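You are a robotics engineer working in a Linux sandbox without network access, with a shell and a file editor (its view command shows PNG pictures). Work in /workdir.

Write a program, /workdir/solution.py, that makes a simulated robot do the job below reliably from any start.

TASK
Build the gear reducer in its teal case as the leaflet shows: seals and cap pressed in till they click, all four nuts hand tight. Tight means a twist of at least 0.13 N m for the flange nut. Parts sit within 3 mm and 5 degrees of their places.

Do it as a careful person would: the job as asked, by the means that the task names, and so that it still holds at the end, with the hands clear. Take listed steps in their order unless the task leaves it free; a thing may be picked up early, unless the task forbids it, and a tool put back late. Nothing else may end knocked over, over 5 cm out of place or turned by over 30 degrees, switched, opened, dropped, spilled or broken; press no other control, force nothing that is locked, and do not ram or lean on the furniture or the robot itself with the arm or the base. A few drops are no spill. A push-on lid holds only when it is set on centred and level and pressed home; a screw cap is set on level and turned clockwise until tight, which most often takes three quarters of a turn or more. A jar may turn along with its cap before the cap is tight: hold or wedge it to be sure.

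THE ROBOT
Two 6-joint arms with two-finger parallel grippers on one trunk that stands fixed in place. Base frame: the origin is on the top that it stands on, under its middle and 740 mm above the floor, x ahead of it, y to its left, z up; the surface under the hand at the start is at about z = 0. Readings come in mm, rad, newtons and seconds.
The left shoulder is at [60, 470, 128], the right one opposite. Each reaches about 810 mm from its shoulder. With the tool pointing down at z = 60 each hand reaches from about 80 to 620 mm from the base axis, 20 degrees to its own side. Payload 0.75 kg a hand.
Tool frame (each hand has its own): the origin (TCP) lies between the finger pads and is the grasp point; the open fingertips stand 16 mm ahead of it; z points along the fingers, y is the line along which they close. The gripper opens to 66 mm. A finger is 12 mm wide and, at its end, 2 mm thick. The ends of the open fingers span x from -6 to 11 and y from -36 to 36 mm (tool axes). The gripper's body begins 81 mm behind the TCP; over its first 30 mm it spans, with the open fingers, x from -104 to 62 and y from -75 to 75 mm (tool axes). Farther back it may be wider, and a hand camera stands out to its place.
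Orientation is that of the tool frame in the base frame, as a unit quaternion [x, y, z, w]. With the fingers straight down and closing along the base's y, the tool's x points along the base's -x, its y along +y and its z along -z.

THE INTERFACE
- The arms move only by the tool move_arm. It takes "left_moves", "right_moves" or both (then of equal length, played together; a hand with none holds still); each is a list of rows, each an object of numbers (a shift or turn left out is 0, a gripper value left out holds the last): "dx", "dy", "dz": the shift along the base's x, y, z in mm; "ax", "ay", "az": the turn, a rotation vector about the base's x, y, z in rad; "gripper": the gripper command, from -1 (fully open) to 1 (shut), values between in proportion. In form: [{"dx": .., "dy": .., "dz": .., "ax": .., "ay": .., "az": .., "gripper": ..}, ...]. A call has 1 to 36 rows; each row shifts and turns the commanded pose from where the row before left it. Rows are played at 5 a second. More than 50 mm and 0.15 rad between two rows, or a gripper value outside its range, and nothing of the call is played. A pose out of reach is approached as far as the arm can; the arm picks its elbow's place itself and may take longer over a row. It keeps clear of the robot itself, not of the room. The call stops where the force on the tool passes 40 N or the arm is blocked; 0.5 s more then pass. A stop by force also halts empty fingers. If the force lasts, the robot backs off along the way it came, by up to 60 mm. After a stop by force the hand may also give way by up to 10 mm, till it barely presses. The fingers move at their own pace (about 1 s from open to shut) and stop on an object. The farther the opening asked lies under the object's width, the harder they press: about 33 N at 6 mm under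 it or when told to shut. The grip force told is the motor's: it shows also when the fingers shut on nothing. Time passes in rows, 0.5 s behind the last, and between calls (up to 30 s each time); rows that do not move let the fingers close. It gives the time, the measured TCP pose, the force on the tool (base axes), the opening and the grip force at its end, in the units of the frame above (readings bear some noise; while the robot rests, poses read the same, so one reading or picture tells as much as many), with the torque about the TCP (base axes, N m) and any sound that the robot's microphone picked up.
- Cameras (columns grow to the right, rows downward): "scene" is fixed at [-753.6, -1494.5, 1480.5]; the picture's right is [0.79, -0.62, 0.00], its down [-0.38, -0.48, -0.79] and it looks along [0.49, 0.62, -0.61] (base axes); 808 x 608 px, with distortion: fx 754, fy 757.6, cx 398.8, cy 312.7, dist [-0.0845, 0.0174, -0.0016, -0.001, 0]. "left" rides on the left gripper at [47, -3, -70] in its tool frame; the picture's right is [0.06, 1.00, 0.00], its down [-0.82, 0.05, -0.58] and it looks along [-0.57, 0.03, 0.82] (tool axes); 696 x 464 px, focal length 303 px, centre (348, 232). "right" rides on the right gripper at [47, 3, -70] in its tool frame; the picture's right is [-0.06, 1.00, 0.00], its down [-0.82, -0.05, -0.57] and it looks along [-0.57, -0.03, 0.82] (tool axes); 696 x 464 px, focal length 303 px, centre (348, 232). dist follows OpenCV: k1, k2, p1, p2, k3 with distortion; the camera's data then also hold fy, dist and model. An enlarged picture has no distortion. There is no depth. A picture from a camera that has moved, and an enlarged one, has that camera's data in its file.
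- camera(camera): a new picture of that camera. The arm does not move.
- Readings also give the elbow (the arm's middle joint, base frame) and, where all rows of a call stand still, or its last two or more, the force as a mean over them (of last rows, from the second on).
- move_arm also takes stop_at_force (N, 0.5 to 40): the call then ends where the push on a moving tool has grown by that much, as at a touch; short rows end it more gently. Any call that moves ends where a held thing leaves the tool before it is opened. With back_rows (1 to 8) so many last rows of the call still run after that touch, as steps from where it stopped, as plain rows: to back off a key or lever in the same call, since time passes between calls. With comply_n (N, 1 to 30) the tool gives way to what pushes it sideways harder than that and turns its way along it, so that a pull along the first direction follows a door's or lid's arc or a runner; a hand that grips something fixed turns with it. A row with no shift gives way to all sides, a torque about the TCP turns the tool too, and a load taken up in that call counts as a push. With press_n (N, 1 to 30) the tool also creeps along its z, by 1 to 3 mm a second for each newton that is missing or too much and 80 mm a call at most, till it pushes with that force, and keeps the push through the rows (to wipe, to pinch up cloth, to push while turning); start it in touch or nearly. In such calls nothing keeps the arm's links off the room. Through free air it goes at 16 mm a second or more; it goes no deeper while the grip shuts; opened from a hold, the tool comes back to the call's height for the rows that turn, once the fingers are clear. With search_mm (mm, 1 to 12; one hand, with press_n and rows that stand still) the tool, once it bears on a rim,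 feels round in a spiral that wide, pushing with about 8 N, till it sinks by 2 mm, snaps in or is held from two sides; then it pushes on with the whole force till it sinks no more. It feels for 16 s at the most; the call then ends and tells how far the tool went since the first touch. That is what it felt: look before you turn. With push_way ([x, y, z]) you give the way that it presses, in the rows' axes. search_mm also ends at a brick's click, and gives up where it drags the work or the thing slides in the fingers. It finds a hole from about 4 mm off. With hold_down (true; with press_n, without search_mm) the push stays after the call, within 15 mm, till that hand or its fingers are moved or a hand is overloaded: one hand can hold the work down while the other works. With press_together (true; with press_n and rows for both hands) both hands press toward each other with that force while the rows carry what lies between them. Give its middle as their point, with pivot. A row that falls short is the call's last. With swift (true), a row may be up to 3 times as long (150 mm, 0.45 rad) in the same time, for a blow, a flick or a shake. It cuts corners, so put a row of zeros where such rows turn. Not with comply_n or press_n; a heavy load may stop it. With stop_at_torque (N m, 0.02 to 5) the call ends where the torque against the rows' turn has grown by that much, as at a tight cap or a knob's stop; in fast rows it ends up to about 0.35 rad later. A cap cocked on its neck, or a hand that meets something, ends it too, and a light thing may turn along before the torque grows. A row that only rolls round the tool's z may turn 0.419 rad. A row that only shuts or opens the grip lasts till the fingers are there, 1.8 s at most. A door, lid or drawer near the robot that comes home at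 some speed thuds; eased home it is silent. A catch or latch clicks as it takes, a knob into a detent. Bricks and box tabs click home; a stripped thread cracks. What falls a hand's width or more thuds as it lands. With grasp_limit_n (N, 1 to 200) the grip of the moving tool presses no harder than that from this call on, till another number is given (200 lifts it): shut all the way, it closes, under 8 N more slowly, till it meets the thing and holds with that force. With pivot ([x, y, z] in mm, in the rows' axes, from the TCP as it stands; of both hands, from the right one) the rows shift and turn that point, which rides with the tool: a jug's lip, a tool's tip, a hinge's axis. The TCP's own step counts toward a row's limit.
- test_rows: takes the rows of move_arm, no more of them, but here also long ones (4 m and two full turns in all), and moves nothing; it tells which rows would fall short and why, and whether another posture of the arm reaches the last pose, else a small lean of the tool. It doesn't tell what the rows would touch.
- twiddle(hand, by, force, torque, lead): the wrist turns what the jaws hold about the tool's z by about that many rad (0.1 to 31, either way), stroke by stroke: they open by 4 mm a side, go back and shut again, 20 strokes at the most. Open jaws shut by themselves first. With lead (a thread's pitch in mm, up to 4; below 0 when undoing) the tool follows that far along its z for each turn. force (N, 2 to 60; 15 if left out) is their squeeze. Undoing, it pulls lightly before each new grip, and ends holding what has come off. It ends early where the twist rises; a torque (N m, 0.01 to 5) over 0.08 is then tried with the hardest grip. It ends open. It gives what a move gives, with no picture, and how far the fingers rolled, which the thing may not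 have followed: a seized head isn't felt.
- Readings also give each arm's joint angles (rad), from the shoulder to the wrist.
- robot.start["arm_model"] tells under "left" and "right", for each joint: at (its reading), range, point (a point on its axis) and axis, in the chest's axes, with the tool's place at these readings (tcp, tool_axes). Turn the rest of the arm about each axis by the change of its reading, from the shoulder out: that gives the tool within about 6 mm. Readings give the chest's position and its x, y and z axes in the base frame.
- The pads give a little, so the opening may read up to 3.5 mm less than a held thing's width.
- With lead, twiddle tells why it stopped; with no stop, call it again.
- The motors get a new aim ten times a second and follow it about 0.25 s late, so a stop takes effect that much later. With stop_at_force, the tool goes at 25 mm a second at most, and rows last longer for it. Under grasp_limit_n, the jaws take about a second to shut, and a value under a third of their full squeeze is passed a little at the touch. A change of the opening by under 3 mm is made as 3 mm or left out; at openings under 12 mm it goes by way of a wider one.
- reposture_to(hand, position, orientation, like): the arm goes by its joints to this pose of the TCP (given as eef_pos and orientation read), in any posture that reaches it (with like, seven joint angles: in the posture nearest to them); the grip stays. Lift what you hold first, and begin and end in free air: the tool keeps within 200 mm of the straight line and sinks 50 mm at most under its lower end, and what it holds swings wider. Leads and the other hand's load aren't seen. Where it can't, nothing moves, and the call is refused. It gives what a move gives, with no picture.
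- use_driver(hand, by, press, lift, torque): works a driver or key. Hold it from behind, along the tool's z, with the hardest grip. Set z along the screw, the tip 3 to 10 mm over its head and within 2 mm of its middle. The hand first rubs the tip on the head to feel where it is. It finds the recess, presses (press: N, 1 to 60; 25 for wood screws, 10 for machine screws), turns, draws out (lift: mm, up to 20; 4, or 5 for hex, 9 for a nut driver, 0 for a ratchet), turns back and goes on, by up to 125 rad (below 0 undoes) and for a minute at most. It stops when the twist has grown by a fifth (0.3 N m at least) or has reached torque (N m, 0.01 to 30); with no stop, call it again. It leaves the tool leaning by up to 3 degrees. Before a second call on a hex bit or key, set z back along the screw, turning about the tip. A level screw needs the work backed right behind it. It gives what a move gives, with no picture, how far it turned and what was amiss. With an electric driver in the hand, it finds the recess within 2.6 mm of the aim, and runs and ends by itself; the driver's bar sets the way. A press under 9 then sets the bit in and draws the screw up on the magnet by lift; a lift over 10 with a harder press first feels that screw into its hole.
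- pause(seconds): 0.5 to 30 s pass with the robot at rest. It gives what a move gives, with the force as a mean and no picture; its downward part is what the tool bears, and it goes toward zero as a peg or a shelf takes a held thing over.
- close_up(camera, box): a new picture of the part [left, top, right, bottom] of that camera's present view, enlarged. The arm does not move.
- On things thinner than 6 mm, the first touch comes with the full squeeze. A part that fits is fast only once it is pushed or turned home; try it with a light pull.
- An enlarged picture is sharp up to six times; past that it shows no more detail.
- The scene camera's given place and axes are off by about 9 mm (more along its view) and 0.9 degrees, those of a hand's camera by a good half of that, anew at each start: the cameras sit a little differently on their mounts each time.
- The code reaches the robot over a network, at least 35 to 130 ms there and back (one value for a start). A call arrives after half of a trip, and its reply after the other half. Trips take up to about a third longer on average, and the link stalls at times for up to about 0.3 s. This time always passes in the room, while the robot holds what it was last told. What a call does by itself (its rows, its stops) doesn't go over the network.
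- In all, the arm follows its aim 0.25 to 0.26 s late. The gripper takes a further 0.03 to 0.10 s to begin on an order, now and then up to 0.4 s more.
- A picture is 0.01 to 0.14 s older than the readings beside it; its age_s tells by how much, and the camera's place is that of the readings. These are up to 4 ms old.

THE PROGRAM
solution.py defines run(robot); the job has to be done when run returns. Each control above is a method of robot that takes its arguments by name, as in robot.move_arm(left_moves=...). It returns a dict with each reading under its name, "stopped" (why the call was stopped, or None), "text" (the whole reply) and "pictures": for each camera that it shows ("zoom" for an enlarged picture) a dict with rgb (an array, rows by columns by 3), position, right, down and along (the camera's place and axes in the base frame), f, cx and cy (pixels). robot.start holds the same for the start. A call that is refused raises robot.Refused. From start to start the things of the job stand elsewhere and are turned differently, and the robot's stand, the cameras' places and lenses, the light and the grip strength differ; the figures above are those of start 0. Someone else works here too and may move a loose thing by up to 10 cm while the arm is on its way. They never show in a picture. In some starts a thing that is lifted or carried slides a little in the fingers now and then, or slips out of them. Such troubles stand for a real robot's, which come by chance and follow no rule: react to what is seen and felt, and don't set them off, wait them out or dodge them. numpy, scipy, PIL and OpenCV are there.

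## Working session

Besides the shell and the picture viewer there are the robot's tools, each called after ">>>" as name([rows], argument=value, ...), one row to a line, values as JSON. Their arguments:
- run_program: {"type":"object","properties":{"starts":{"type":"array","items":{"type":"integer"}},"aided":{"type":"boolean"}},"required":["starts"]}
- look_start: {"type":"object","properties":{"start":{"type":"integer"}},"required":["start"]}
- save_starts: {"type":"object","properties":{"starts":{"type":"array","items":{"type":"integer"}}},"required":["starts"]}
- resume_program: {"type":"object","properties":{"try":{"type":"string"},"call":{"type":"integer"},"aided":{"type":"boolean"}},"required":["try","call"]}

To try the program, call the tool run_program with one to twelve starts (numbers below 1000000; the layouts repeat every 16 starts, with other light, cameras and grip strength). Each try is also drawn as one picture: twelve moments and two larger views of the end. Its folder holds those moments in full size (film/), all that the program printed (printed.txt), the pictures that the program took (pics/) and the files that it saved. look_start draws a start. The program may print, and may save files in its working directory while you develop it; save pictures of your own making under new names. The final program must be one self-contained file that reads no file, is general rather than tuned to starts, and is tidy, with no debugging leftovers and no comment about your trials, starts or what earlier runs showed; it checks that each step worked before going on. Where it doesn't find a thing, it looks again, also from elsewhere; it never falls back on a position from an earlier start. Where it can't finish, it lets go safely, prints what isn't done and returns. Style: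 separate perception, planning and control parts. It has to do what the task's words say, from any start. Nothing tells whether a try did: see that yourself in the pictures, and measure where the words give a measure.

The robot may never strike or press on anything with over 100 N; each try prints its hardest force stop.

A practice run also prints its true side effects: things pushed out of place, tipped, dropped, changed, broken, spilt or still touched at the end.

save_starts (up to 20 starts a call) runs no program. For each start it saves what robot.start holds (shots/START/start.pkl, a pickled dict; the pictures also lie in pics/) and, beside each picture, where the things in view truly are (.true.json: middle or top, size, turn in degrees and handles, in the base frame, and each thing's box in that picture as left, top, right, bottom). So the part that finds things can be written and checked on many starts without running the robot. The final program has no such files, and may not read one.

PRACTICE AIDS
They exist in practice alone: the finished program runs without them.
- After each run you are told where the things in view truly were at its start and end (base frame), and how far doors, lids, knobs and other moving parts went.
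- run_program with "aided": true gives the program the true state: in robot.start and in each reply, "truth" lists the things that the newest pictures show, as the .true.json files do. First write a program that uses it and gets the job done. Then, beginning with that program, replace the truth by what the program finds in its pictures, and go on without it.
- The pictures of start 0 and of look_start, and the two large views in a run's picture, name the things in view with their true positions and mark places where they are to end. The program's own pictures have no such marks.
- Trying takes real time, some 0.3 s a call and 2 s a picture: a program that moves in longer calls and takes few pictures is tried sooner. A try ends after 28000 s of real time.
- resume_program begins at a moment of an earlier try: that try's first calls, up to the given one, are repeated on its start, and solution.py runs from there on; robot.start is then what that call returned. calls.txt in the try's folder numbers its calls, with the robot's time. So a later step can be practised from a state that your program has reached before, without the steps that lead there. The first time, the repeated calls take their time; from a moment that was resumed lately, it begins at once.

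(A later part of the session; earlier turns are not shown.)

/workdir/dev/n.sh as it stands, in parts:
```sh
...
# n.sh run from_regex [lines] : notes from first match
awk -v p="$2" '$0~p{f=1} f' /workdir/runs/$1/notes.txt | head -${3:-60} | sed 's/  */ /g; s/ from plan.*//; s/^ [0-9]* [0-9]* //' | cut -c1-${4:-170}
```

View /workdir/pics/a.png

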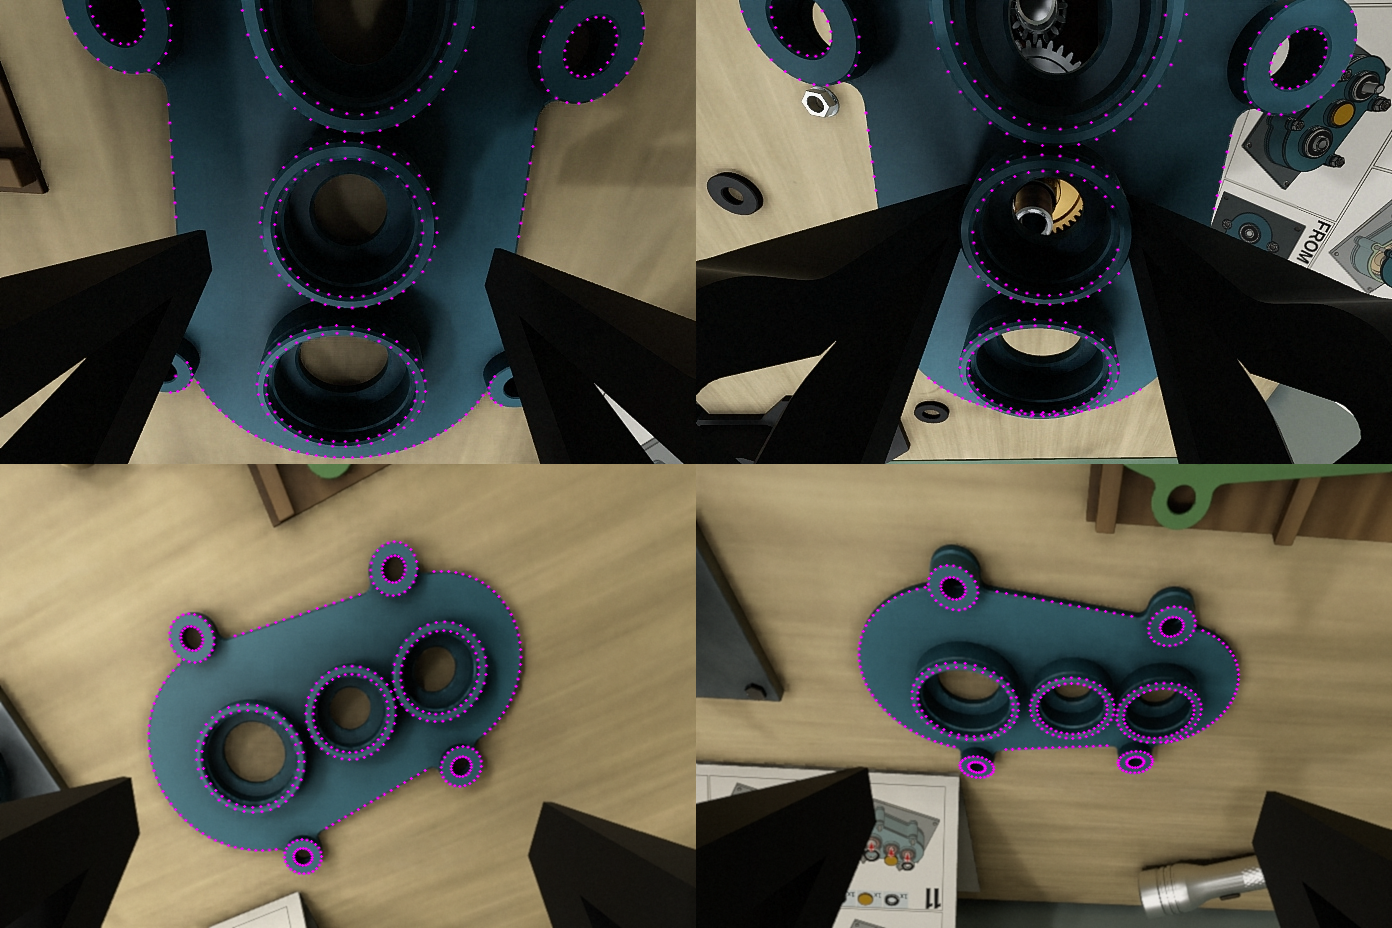

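```bash
cd /workdir; for r in 023 024 025 026 027; do echo == $r; wc -l runs/${r}_start9/notes.txt; done; grep -v " set " runs/025_start9/notes.txt | sed 's/  */ /g' | cut -c1-190 | tail -48
```

```text
== 023
39 runs/023_start9/notes.txt
== 024
45 runs/024_start9/notes.txt
== 025
83 runs/025_start9/notes.txt
== 026
29 runs/026_start9/notes.txt
== 027
 231 1047 c718 p238 turned 6.3 16.0 [-1.03 0.77 27.2 ] -8 16.0 [-6.1 -7.4 -4.2] [0.08, 0.09, 0.03]
 240 1060 c724 p238 turned 8.4 16.1 [-0.23 0.62 24.15] -9 16.1 [-4.4 -9.4 -3.9] [0.29, -0.09, 0.05]
 248 1072 c728 p238 turned 10.4 16.1 [-0.83 0.63 26.13] -8 16.1 [-5.3 -6. -0.1] [0.05, 0.06, 0.05]
 258 1082 c732 p238 turned 12.5 16.1 [ 0.28 0.76 24.81] -8 16.1 [-2.2 -1.9 6.1] [-0.05, 0.14, 0.0]
 259 1083 c734 p239 TRUTH flange nut [-64. -58.] t0 y33.0 z[90.0, 102.0]; flange nut [ 64. -58.] t0 y172.0 z[91.0, 103.0]
 268 1093 c737 p239 turned 14.6 16.1 [ 0.76 0.31 23.86] -9 16.1 [-4. -5.1 -3.1] [0.27, -0.08, 0.04]
 275 1104 c741 p239 turned 16.7 16.1 [-1.14 0.94 23.82] -8 16.1 [-7.2 -9.1 0.9] [0.18, 0.03, 0.03]
 282 1116 c745 p239 turned 18.8 16.1 [-0.43 0.92 21.81] -9 16.1 [-5.5 -7.9 -1.6] [0.09, -0.07, 0.07]
 290 1127 c749 p239 turned 20.9 16.1 [ 0.76 0.3 22.75] -9 16.1 [-4.8 -6.2 1. ] [0.15, 0.03, 0.03]
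 291 1128 c751 p240 TRUTH flange nut [-64. -58.] t0 y33.0 z[90.0, 102.0]; flange nut [ 64. -58.] t0 y51.0 z[89.0, 101.0]
 298 1138 c754 p240 turned 23.0 16.1 [ 1.06 0.42 21.41] -9 16.1 [-4.8 -6.7 -2.7] [0.28, -0.03, 0.05]
 306 1149 c758 p240 turned 25.1 16.1 [-0.14 0.67 22.01] -8 16.1 [-3.1 -4.7 0.5] [0.26, -0.14, 0.05]
 315 1162 c763 p240 turned 27.2 16.1 [-0.05 0.51 20.81] -9 16.1 [-7. -9.1 -2.1] [0.26, -0.09, 0.04]
 326 1173 c767 p240 turned 29.3 16.1 [ 1.06 0.48 20.95] -8 16.1 [-4.3 -5. 0.1] [0.04, 0.09, 0.03]
 328 1174 c769 p241 TRUTH flange nut [-64. -58.] t0 y33.0 z[90.0, 102.0]; flange nut [ 64. -58.] t0 y-68.0 z[87.0, 99.0]
 345 1187 c774 p241 turned 31.4 16.1 [ 0.96 0.46 20.03] -8 16.1 [-3.9 -5.8 -1.6] [0.12, 0.11, 0.06]
 362 1198 c778 p241 turned 33.5 16.1 [ 1.36 0.44 19.99] -9 16.1 [-3.7 -5.5 -1.1] [0.26, -0.01, 0.08]
 380 1210 c783 p241 turned 35.6 16.1 [ 0.65 0.46 20.33] -9 16.1 [-4.2 -6.4 -1.4] [0.12, 0.16, 0.01]
 398 1221 c787 p241 turned 37.7 16.1 [-0.35 0.67 19.57] -9 16.1 [-6.4 -8.9 -2.1] [0.24, -0.08, 0.04]
 401 1222 c789 p242 TRUTH flange nut [-64. -58.] t0 y33.0 z[90.0, 102.0]; flange nut [ 64. -58.] t0 y172.0 z[85.0, 97.0]
 415 1230 c792 p242 >> move_arm stopped in row 6 (right hand): the torque grew by the amount asked; the commanded pose is now the measured one stopped in row 6 (right hand): the torque grew 
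 415 1230 c792 p242 turned 38.3 16.1 [-0.83 0.15 21.81] 77 16.1 [-3.3 -2.7 -5.2] [0.08, -0.03, -0.15]
 418 1231 c794 p243 TRUTH flange nut [-64. -58.] t0 y33.0 z[90.0, 102.0]; flange nut [ 64. -58.] t0 y137.0 z[84.0, 96.0]
 426 1236 c798 p243 >> move_arm stopped in row 3 (right hand): the torque grew by the amount asked; the commanded pose is now the measured one stopped in row 3 (right hand): the torque grew 
 426 1236 c798 p243 turned 38.3 16.1 [-0.32 1.45 21.15] 75 16.3 [-3.1 -4.9 -7.2] [0.1, -0.08, -0.16]
 429 1237 c800 p244 TRUTH flange nut [-64. -58.] t0 y33.0 z[90.0, 102.0]; flange nut [ 64. -58.] t0 y135.0 z[84.0, 96.0]
 439 1243 c805 p244 >> move_arm stopped in row 3 (right hand): the torque grew by the amount asked; the commanded pose is now the measured one stopped in row 3 (right hand): the torque grew 
 439 1243 c805 p244 turned 38.3 16.1 [-0.32 1.13 17.64] 73 16.3 [-3. -2.5 -0.2] [0.02, -0.13, -0.11]
 443 1244 c807 p245 TRUTH flange nut [-64. -58.] t0 y33.0 z[90.0, 102.0]; flange nut [ 64. -58.] t0 y134.0 z[84.0, 96.0]
 447 1248 c811 p247 INSPECT nut 0.64 55 [-0.01 -0.14 -0.72 -0.01 -0.44 36.88]
 449 1252 c813 p247 strokes [ 0. 120.]
 460 1267 c819 p247 turned 3.7 16.1 [-0.59 -0.16 25.13] -57 16.1 [ 3.6 8.7 -3.4] [0.16, -0.11, 0.0]
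 476 1288 c825 p247 turned 7.9 16.0 [-0.47 -0.23 22.01] -57 16.0 [2.6 5.7 1.3] [0.03, -0.05, 0.03]
 478 1289 c827 p248 TRUTH flange nut [-64. -58.] t0 y-58.0 z[89.0, 101.0]; flange nut [ 64. -58.] t0 y134.0 z[84.0, 96.0]
 494 1309 c833 p248 turned 12.1 16.1 [-0.18 -0.24 19.84] -58 16.1 [2.8 7.1 0.2] [-0.17, 0.13, 0.03]
 511 1327 c837 p248 turned 16.2 16.1 [-0.36 -0.28 19.16] -58 16.1 [ 4.8 8.6 -0.2] [-0.05, 0.26, 0.02]
 542 1344 c841 p248 turned 20.4 16.0 [-0.65 -0.37 19.96] -58 16.0 [ 5.3 11.3 -3.3] [0.14, 0.12, -0.01]
 574 1363 c846 p248 turned 24.6 16.1 [-0.29 -0.47 17.23] -57 16.1 [1.5 6.2 3.2] [-0.1, 0.27, 0.0]
 576 1364 c848 p249 TRUTH flange nut [-64. -58.] t0 y63.0 z[85.0, 97.0]; flange nut [ 64. -58.] t0 y134.0 z[84.0, 96.0]
 592 1376 c852 p249 >> move_arm stopped in row 6 (right hand): the torque grew by the amount asked; the commanded pose is now the measured one stopped in row 6 (right hand): the torque grew 
 592 1376 c852 p249 turned 25.2 16.1 [-2.81 2.36 19.84] 147 16.1 [-0.6 -1.2 1.1] [-0.05, 0.02, -0.08]
 594 1377 c854 p250 TRUTH flange nut [-64. -58.] t0 y27.0 z[84.0, 96.0]; flange nut [ 64. -58.] t0 y134.0 z[84.0, 96.0]
 607 1381 c857 p250 >> move_arm stopped in row 3 (right hand): the torque grew by the amount asked; the commanded pose is now the measured one stopped in row 3 (right hand): the torque grew 
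 607 1381 c857 p250 turned 25.3 16.0 [-2.02 1.83 19.79] 145 16.1 [-1.1 -0.6 1.7] [-0.06, 0.02, -0.04]
 612 1382 c859 p251 TRUTH flange nut [-64. -58.] t0 y26.0 z[84.0, 96.0]; flange nut [ 64. -58.] t0 y134.0 z[84.0, 96.0]
 620 1386 c862 p251 >> move_arm stopped in row 3 (right hand): the torque grew by the amount asked; the commanded pose is now the measured one stopped in row 3 (right hand): the torque grew 
 620 1386 c862 p251 turned 25.3 16.1 [-1.82 1.9 19.64] 142 16.1 [-1.2 -1.3 2.7] [-0.06, 0.04, 0.01]
 623 1387 c864 p252 TRUTH flange nut [-64. -58.] t0 y24.0 z[84.0, 96.0]; flange nut [ 64. -58.] t0 y134.0 z[84.0, 96.0]wc: runs/027_start9/notes.txt: No such file or directory
```

```bash
cd /workdir; sed 's/  */ /g; s/ from plan.*//' runs/021_start9/notes.txt | cut -c1-150 | grep -v "sight\|case seen" | head -70; sed -n 28,42p dev/exp4.py | cut -c1-220
```

```text
 742 692 c532 p188 RESUMED 692.0 692.3
 743 692 c532 p188 PLAN cap [ 334. -174. 0.] right 0.0 [ 12. 300. 60.] 28.60967191658786
 756 706 c541 p190 at grasp [-0.02 -0.25 -0.93 0.49 -0.27 0.31]
 757 707 c542 p190 gripped 36.5 38 [ 0.86 -1.47 -1.63 0.4 -0.3 0.04]
 760 709 c544 p191 in hand 0.98 61 [-0.01 0.01 0.37 -0.01 -0.99 0.01]
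 765 712 c546 p192 in hand 0.9 56 [-0.04 -0.18 0.34 0.05 0.4 -0.02]
 769 714 c548 p193 go 22.0 [0. 0.] [ 0.74 1.12 21.92 0.12 -0.24 0.11] [0.3 0.6 1.3]
 770 714 c549 p194 in hand 0.97 62 [ 0.74 -0.2 -0.74 0.08 0.01 -0.04]
 772 716 c551 p195 go 15.0 [0. 0.] [ 0.69 0.29 14.45 -0.15 0.3 0.31] [-0.7 0.6 1.5]
 774 717 c552 p195 go 9.0 [0. 0.] [ 1.39 -0.97 7.21 -0.76 0.26 -0.19] [1.7 1.8 1.5]
 783 719 c553 p195 go 3.0 [0. 0.] [-0.99 -0.99 4.52 0.02 -0.2 -0.41] [3. 3.9 0.2]
 786 720 c554 p195 go 9.0 [0. 0.] [-0.99 0.41 16.21 0.34 -0.28 -0.39] [1.7 2.8 0.7]
 787 722 c555 p195 go 3.0 [0. 0.] [-0.01 1.04 5.83 0.7 -0.25 -0.07] [2.3 5.2 0.9]
 789 724 c556 p195 go 9.0 [0. 0.] [ 0.5 0.58 13.52 0.65 -0.44 0.4 ] [-1.5 -3.8 -2.3]
 795 725 c557 p195 go 3.0 [0. 0.] [ 0.53 0.14 4.72 0.76 -0.36 -0.04] [2.7 5.7 4.2]
 811 727 c558 p195 bear 12.0 [1.9 3.1 9.4] [360.94 39.15 109.17]
 827 728 c559 p195 bear 22.22 [-0.9 1.3 14. ] [361.65 40.71 109.11]
 841 730 c560 p195 bear 29.22 [-0.1 1.6 16.1] [361.54 40.58 109.06]
 856 732 c561 p195 bear 34.75 [-2.8 -0.5 19.5] [361.59 40.66 109.13]
 875 733 c562 p195 bear 37.9 [-1.2 -0.5 20.2] [361.74 40.94 109.11]
 892 735 c563 p195 bear 40.9 [-2.2 -1.7 22.3] [361.75 40.93 109.09]
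 905 736 c564 p195 CLICK False
 906 736 c565 p196 in hand 0.9 56 [-0.14 0.09 -0.31 -0.04 -0.04 0.04]
 906 736 c565 p196 miss [-0.41 -1.61 15.52 1.74 -0.74 -0.26]
 906 736 c565 p196 TRUTH blind cap [-0. -2.] t1 y-151.0 z[102.0, 111.0]
 912 741 c570 p198 INSPECT cap 0.91 77 [-0.43 -0.1 1.48 -0.67 0.18 -0. ]
 912 741 c570 p198 TRUTH blind cap [-0. -0.] t0 y-155.0 z[88.0, 96.0]
 926 752 c576 p199 touched left 16 [-0.28 0. 0.72 -0.25 0.15 0.31] [ 4.2 -5.5 3.3]
 935 754 c577 p199 bear 12.0 [ 2.6 -2.1 8.9] [361.18 36.19 111.64]
 945 756 c578 p199 >> move_arm None heard: snap
 945 756 c578 p199 bear 24.0 [-0.9 -0.5 16.6] [361.29 36.38 110.54]
 949 757 c579 p199 CLICK True
 952 761 c583 p201 INSPECT cap 0.81 78 [ 0.2 0.41 1.78 -0.23 -0.54 -0. ]
 952 761 c583 p201 TRUTH blind cap [-0. -0.] t0 y-155.0 z[87.0, 95.0]
 953 761 c583 p201 PLAN large seal [ 214. -407. 0.] right 0.0 [ 4. 20. 60.] 33.74282992614602
 960 774 c592 p203 at grasp [-0.36 -0.17 0.26 0.48 -0.06 0.15]
 961 776 c593 p203 gripped 46.7 50 [-0.25 -0.2 0.05 0.49 -0.17 0.15]
 963 777 c595 p204 in hand 0.77 96 [-1.13 -0.13 2.82 0.12 -2.62 -0.03]
 967 782 c597 p205 in hand 0.75 94 [-0.25 -0.24 0.07 -0.04 -0.13 0.06]
 969 783 c599 p206 go 35.0 [0. 0.] [ 0.52 -0.4 31.66 -0.3 0.36 0.1 ] [5.2 7. 1.1]
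 970 783 c600 p207 in hand 0.74 93 [ 0.39 0.18 -0.03 0.22 -0.08 -0.08]
 971 785 c602 p208 go 28.0 [0. 0.] [ 0.4 0.23 28.87 -0.46 0.19 0.18] [4.3 6.3 1.4]
 973 786 c603 p208 go 23.0 [0. 0.] [-0.04 -0.49 21.82 -0.18 -0.05 0.23] [3.6 6.6 0.1]
 974 788 c604 p208 go 15.5 [0. 0.] [ 0.34 0.56 18.68 0.03 -0.19 0.19] [4.5 4.9 1.3]
 976 790 c605 p208 go 23.0 [0. 0.] [-1.16 0.47 25.54 0.16 0.02 -0. ] [-0.5 -0.1 -2.3]
 976 790 c606 p209 in hand 0.73 91 [-0.32 -0.45 0.25 -0.03 -0.06 0.09]
 979 792 c607 p209 go 15.5 [0. 0.] [ 0.33 -0.31 15.51 0.05 -0.35 0.05] [3.8 6.2 1.7]
 979 792 c607 p209 ENTERED 19 1
 981 793 c608 p209 go 9.0 [0. 0.] [ 1.12 1.04 13.84 0.53 -0.74 0.16] [3.6 5. 1.8]
 987 795 c609 p209 go 3.0 [0. 0.] [ 0.8 1.19 10.56 1.15 -0.66 -0. ] [2.4 5.3 2.1]
 998 796 c610 p209 go 9.0 [0. 0.] [ 0.18 0.31 11.41 0.88 -0.41 -0.13] [-1. -0.8 -4. ]
1017 798 c611 p209 go 3.0 [0. 0.] [ 0.34 0.59 -0.08 0.25 -0.25 0.06] [0. 1.5 0.4]
1039 800 c612 p209 bear 12.0 [-1.8 0. 17.8] [361.02 -17.8 108.66]
1059 801 c613 p209 bear 16.34 [-2.5 -1.6 19.3] [361.23 -17.5 108.66]
1087 803 c614 p209 bear 19.63 [-2.1 0.2 21. ] [361.14 -17.62 108.7 ]
1110 804 c615 p209 bear 22.63 [-3.6 -3.2 21.9] [361.15 -17.63 108.68]
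1132 806 c616 p209 bear 25.63 [-4.2 -3.1 26.3] [361.16 -17.54 108.56]
1147 808 c617 p209 CLICK False
1149 808 c618 p210 in hand 0.57 71 [ 1.79 0.35 -2.3 -0.18 0.85 -0.05]
1149 808 c618 p210 miss [-0.51 -0.35 1.19 -0.87 0.46 0.15]
1149 808 c618 p210 TRUTH large oil seal [ -0. -59.] t3 y130.0 z[89.0, 99.0]
1163 812 c623 p212 INSPECT large seal 0.71 79 [-0.1 0.41 1.44 3.77 -1.26 0.01]
1163 812 c623 p212 TRUTH large oil seal [ -0. -58.] t0 y130.0 z[89.0, 97.0]
1175 819 c628 p213 touched right 35 [-0.01 -0.29 1.02 -0.03 0.22 0.14] [ 0.5 2.5 12.3]
1197 820 c629 p213 bear 12.0 [-0.9 -1.8 19.2] [361.37 -17.91 112.54]
1209 822 c630 p213 >> move_arm None heard: snap
1209 822 c630 p213 bear 22.36 [-4.8 -6.8 24. ] [361.18 -17.63 111.6 ]
1221 824 c631 p213 CLICK True
1229 827 c635 p215 INSPECT large seal 0.68 79 [-0.37 -0.58 4.52 -3.39 -3.2 0.01]
1229 827 c635 p215 TRUTH large oil seal [ -0. -58.] t0 y130.0 z[88.0, 96.0]
            stopped=h.move(*arc_(start,outward-half,-drop-(2.5 if total<4 else 0)),touch=True,stop_at_torque=0.3)
            phase=facing_now(); total+=start-phase; height=max(0,height-PITCH*(start-phase)/2/np.pi)
        state('turned %.1f %.1f'%(total,w))
        h.grip(30)
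        if stopped or stroke%4==1: see()
        stops+=bool(stopped)
        if stops>=3: break
    h.move(raised(h.aim,50),pace=12)
def run(robot):
    cell,B,c=restore(robot); one=B.fitted_one; DEV['tag']='nut1'
    screw(cell,B,c); B.loose.remove(c.item); c.item.pose=c.target; B.fitted.append(c.item); inspect(c.hand,B,c.item)
    h=c.hand; c.target=B.in_case(STUDS[0][1],86.2,STUDS[0][0]); c.phase=rad(33-90+30)
    g=pose(c.target[:3,3]+3.8*Z)@grasp_pose(NUT.grips[0],heading(c.target[:3,3]-h.arm.shoulder),0)
    h.travel(raised(g,25),0,opening=30); h.move(g,pace=6)
    screw(cell,B,c,3.8)
```

```bash
cd /workdir; cat runs/0[12]*/notes.txt runs/03*/notes.txt 2>/dev/null | grep ">>" | sed 's/.*>> //; s/[0-9.]\+/N/g' | cut -c1-260 | sort | uniq -c | sort -rn | head -14; cat dev/t_surv.py; sed -n 1,12p dev/exp4.py | cut -c1-200; cat runs/018*/notes.txt runs/019*/notes.txt runs/020*/notes.txt | grep INSPECT | sed 's/.*INSPECT //; s/  */ /g' | sort | cut -c1-90
```

```text
     15 move_arm None left hand out of reach, approached as far as the arm can: row N (row N: the arm would meet the robot's body; short by N mm and N rad)
      9 move_arm None stops so far: N, the hardest at N N
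      6 move_arm stopped in row N (right hand): the torque grew by the amount asked; the commanded pose is now the measured one stopped in row N (right hand): the torque grew by the amount asked; the commanded pose is now the measured one
      6 move_arm None left hand out of reach, approached as far as the arm can: row N (row N: joint N at its end (N is at the shoulder); short by N mm and N rad)
      3 twiddle the grip shut on nothing fingers rolled: N | strokes: N | stopped: the grip shut on nothing
      3 move_arm None heard: snap
      2 move_arm None left hand out of reach, approached as far as the arm can: row N (row N: the arm is stretched; short by N mm and N rad)
      1 twiddle the twist at the wrist rose to the torque asked for fingers rolled: N | strokes: N | stopped: the twist at the wrist rose to the torque asked for
      1 twiddle the arm has no room for the strokes fingers rolled: N | strokes: N | stopped: the arm has no room for the strokes
      1 twiddle None fingers rolled: N | strokes: N
      1 move_arm stopped in row N (right hand): the held thing left the tool; the commanded pose is now the measured one stops so far: N, the hardest at N N | stopped in row N (right hand): the held thing left the tool; the commanded pose is now the measured one
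      1 move_arm stopped in row N (right hand): the held thing left the tool; the commanded pose is now the measured one stopped in row N (right hand): the held thing left the tool; the commanded pose is now the measured one
      1 move_arm stopped in row N (right hand): the force on the tool passed its limit at N N (the readings are from after the stop); the commanded pose is now the measured one stops so far: N, the hardest at N N | stopped in row N (right hand): the force on the tool 
      1 move_arm stopped in row N (right hand): it sank and bears again, or is held from two sides; the commanded pose is now the measured one the right tool went since the first touch: [N, -N, -N] | stopped in row N (right hand): it sank and bears again, or is held f
exec(open('/workdir/dev/lib.py').read())
COUNT={LARGE_BEARING:2,SMALL_BEARING:4,NUT:4}
ORDER=[COVER,GASKET,WHEEL,CAP,LARGE_BEARING,SMALL_BEARING,LARGE_SEAL,SMALL_SEAL,LAYSHAFT,HOLLOW_SHAFT,PINION,SLEEVE,NUT]
for s in sys.argv[1:]:
    d=s if '_' in s else '028_start'+s; C,V=sweep_views(d); I=true_items(d); t0=time.time(); ch=Chart(V); o=[]
    B=Bench(C.case(),[],[Item(MAST, pose([-10, 0, 0])), Item(PEDESTAL, pose([60, 470, 0])), Item(PEDESTAL, pose([60, -470, 0]))])
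    for p in (RACK,LEAFLET):
        sc,F=ch.proposals(p,0)[0]; B.fixtures.append(Item(p,F))
    for p in ORDER:
        for k in range(COUNT.get(p,1)):
            it=find(ch,B,p)
            if it is None: o.append('NO '+p.name); continue
            c=carry(it.pose,p.height/2*Z)[:2]; near=min(I,key=lambda i:length(i.place[:2]-c)); e=length(near.place[:2]-c)
            if not(near.part is p and e<22) and not(p is NUT and it.why[1]>.6) or it.why[1]<.6 or not it.upright:
                o.append('%s %s%.2f/%.2f%s'%(p.name,'' if it.upright else 'T',*it.why,'*%d'%e if near.part is p and e<25 else '(%s)'%(near.part.name[:7] if e<25 else '%d,%d'%(*c,))))
            B.loose.append(it)
            if p is GASKET: B.fixtures.append(Item(TRAY,raised(it.pose,-10)))
    for p in ORDER:
        it=find(ch,B,p)
        if it and np.sqrt(it.why[0])*it.why[1]>.35: o.append('extra %s %.2f/%.2f %s'%(p.name,*it.why,it.place[:2].round()))
    print(s,round(time.time()-t0),'; '.join(o))

PITCH, THREAD_START, FLAT = 1.5, 7.0, np.pi / 3
def plan_strokes(bench, arm, foot):
    grip=NUT.grips[0]; outward=heading(foot-arm.shoulder)
    for lean,half in [(0,120)]+[(l,60) for l in range(2,30,2)]:
        if all(reachable(arm,pose(foot+THREAD_START*Z)@grasp_pose(grip,outward+rad(s),rad(lean)),10) for s in (-half,0,half)): return rad(lean),rad(half)
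def screw(cell,B,c,height=7):
    h=c.hand; foot=(c.offset@c.target)[:3,3]; grip=NUT.grips[0]
    def see():
        v=h.look(around(carry(c.target,[0*Z,25*Z]),14)); tell(NUT)
    def state(t): note('   ',t,h.tool[:3,3]-foot,round(np.degrees(facing_now())),h.opening,h.force,cell.link.readings[h.side+'_torque'])
    lean,half=plan_strokes(B,h.arm,foot); outward=heading(foot-h.arm.shoulder); note('strokes',np.degrees([lean,half]))
cover 0.45 138 [ 0.33 -0.57 -0.42 -0.77 -0.63 0.07]
gasket 0.52 85 [ 0.3 -0.04 0.65 -0.4 0.87 0.48]
hollow shaft 0.88 177 [-0.34 0.66 0.57 0.21 0.07 0. ]
hollow shaft 0.94 190 [ 0.61 0.32 0.74 0.1 -0.4 -0. ]
input pinion 0.76 138 [-0.27 -0.01 0.86 -0.31 -0.08 -0.63]
large bearing 0.7 88 [-0.05 0.39 0.74 0.87 0.35 0. ]
large bearing 0.75 113 [ 0.19 0.01 -0.73 -0.25 0.9 0. ]
large bearing 0.76 114 [ 0.03 -0.06 -0.95 -1.36 1.71 0. ]
large bearing 0.82 98 [ 0.24 0.29 10.66 -1.37 -1.79 -0. ]
large bearing 0.83 124 [ 0.13 0.02 -0.98 -0.27 0.84 0. ]
layshaft 0.8 196 [ 0.18 0.01 -1.16 -0.11 0.16 2.19]
sleeve 0.84 69 [ 0.36 -0.58 -1.53 -0.43 -0.01 -0. ]
small bearing 0.43 64 [ 0.04 -0.01 -0.14 -0.3 2.03 0. ]
small bearing 0.66 99 [ 0.29 0.03 -0.55 -3.21 0.48 -0. ]
small bearing 0.71 79 [ 0.05 0.23 0.21 -1.55 0.45 0. ]
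small bearing 0.73 109 [ 0.18 -0.44 -1.07 -1.2 1.67 -0. ]
small bearing 0.73 109 [-0.88 0.77 1.42 -0.95 11.84 0.07]
small bearing 0.74 110 [ 0.16 0.23 -1.13 -0.89 -0.4 0. ]
small bearing 0.74 111 [ 0.58 0.19 -2.74 -1.06 2.33 0. ]
small bearing 0.75 112 [ 0.61 0.08 -2.1 -0.75 1.92 0. ]
small bearing 0.76 74 [ 0.26 0.06 -0.6 -0.38 -0.52 0. ]
small bearing 0.78 115 [ 0.64 0.4 4.7 -3.12 -4.42 0. ]
small bearing 0.8 60 [ 0.2 -0.01 -0.6 -0.97 -1.22 0. ]
small bearing 0.85 127 [-0.14 0.49 -1.52 -0.3 -0.25 0. ]
small seal 0.77 90 [-0.15 0.09 8.36 -2.3 -1.74 -0. ]
small seal 0.83 97 [ 0.16 0.14 1.45 -0.91 -0.87 -0. ]
wheel 0.71 234 [-0.08 0.29 0.62 0. -0.46 0.48]
```

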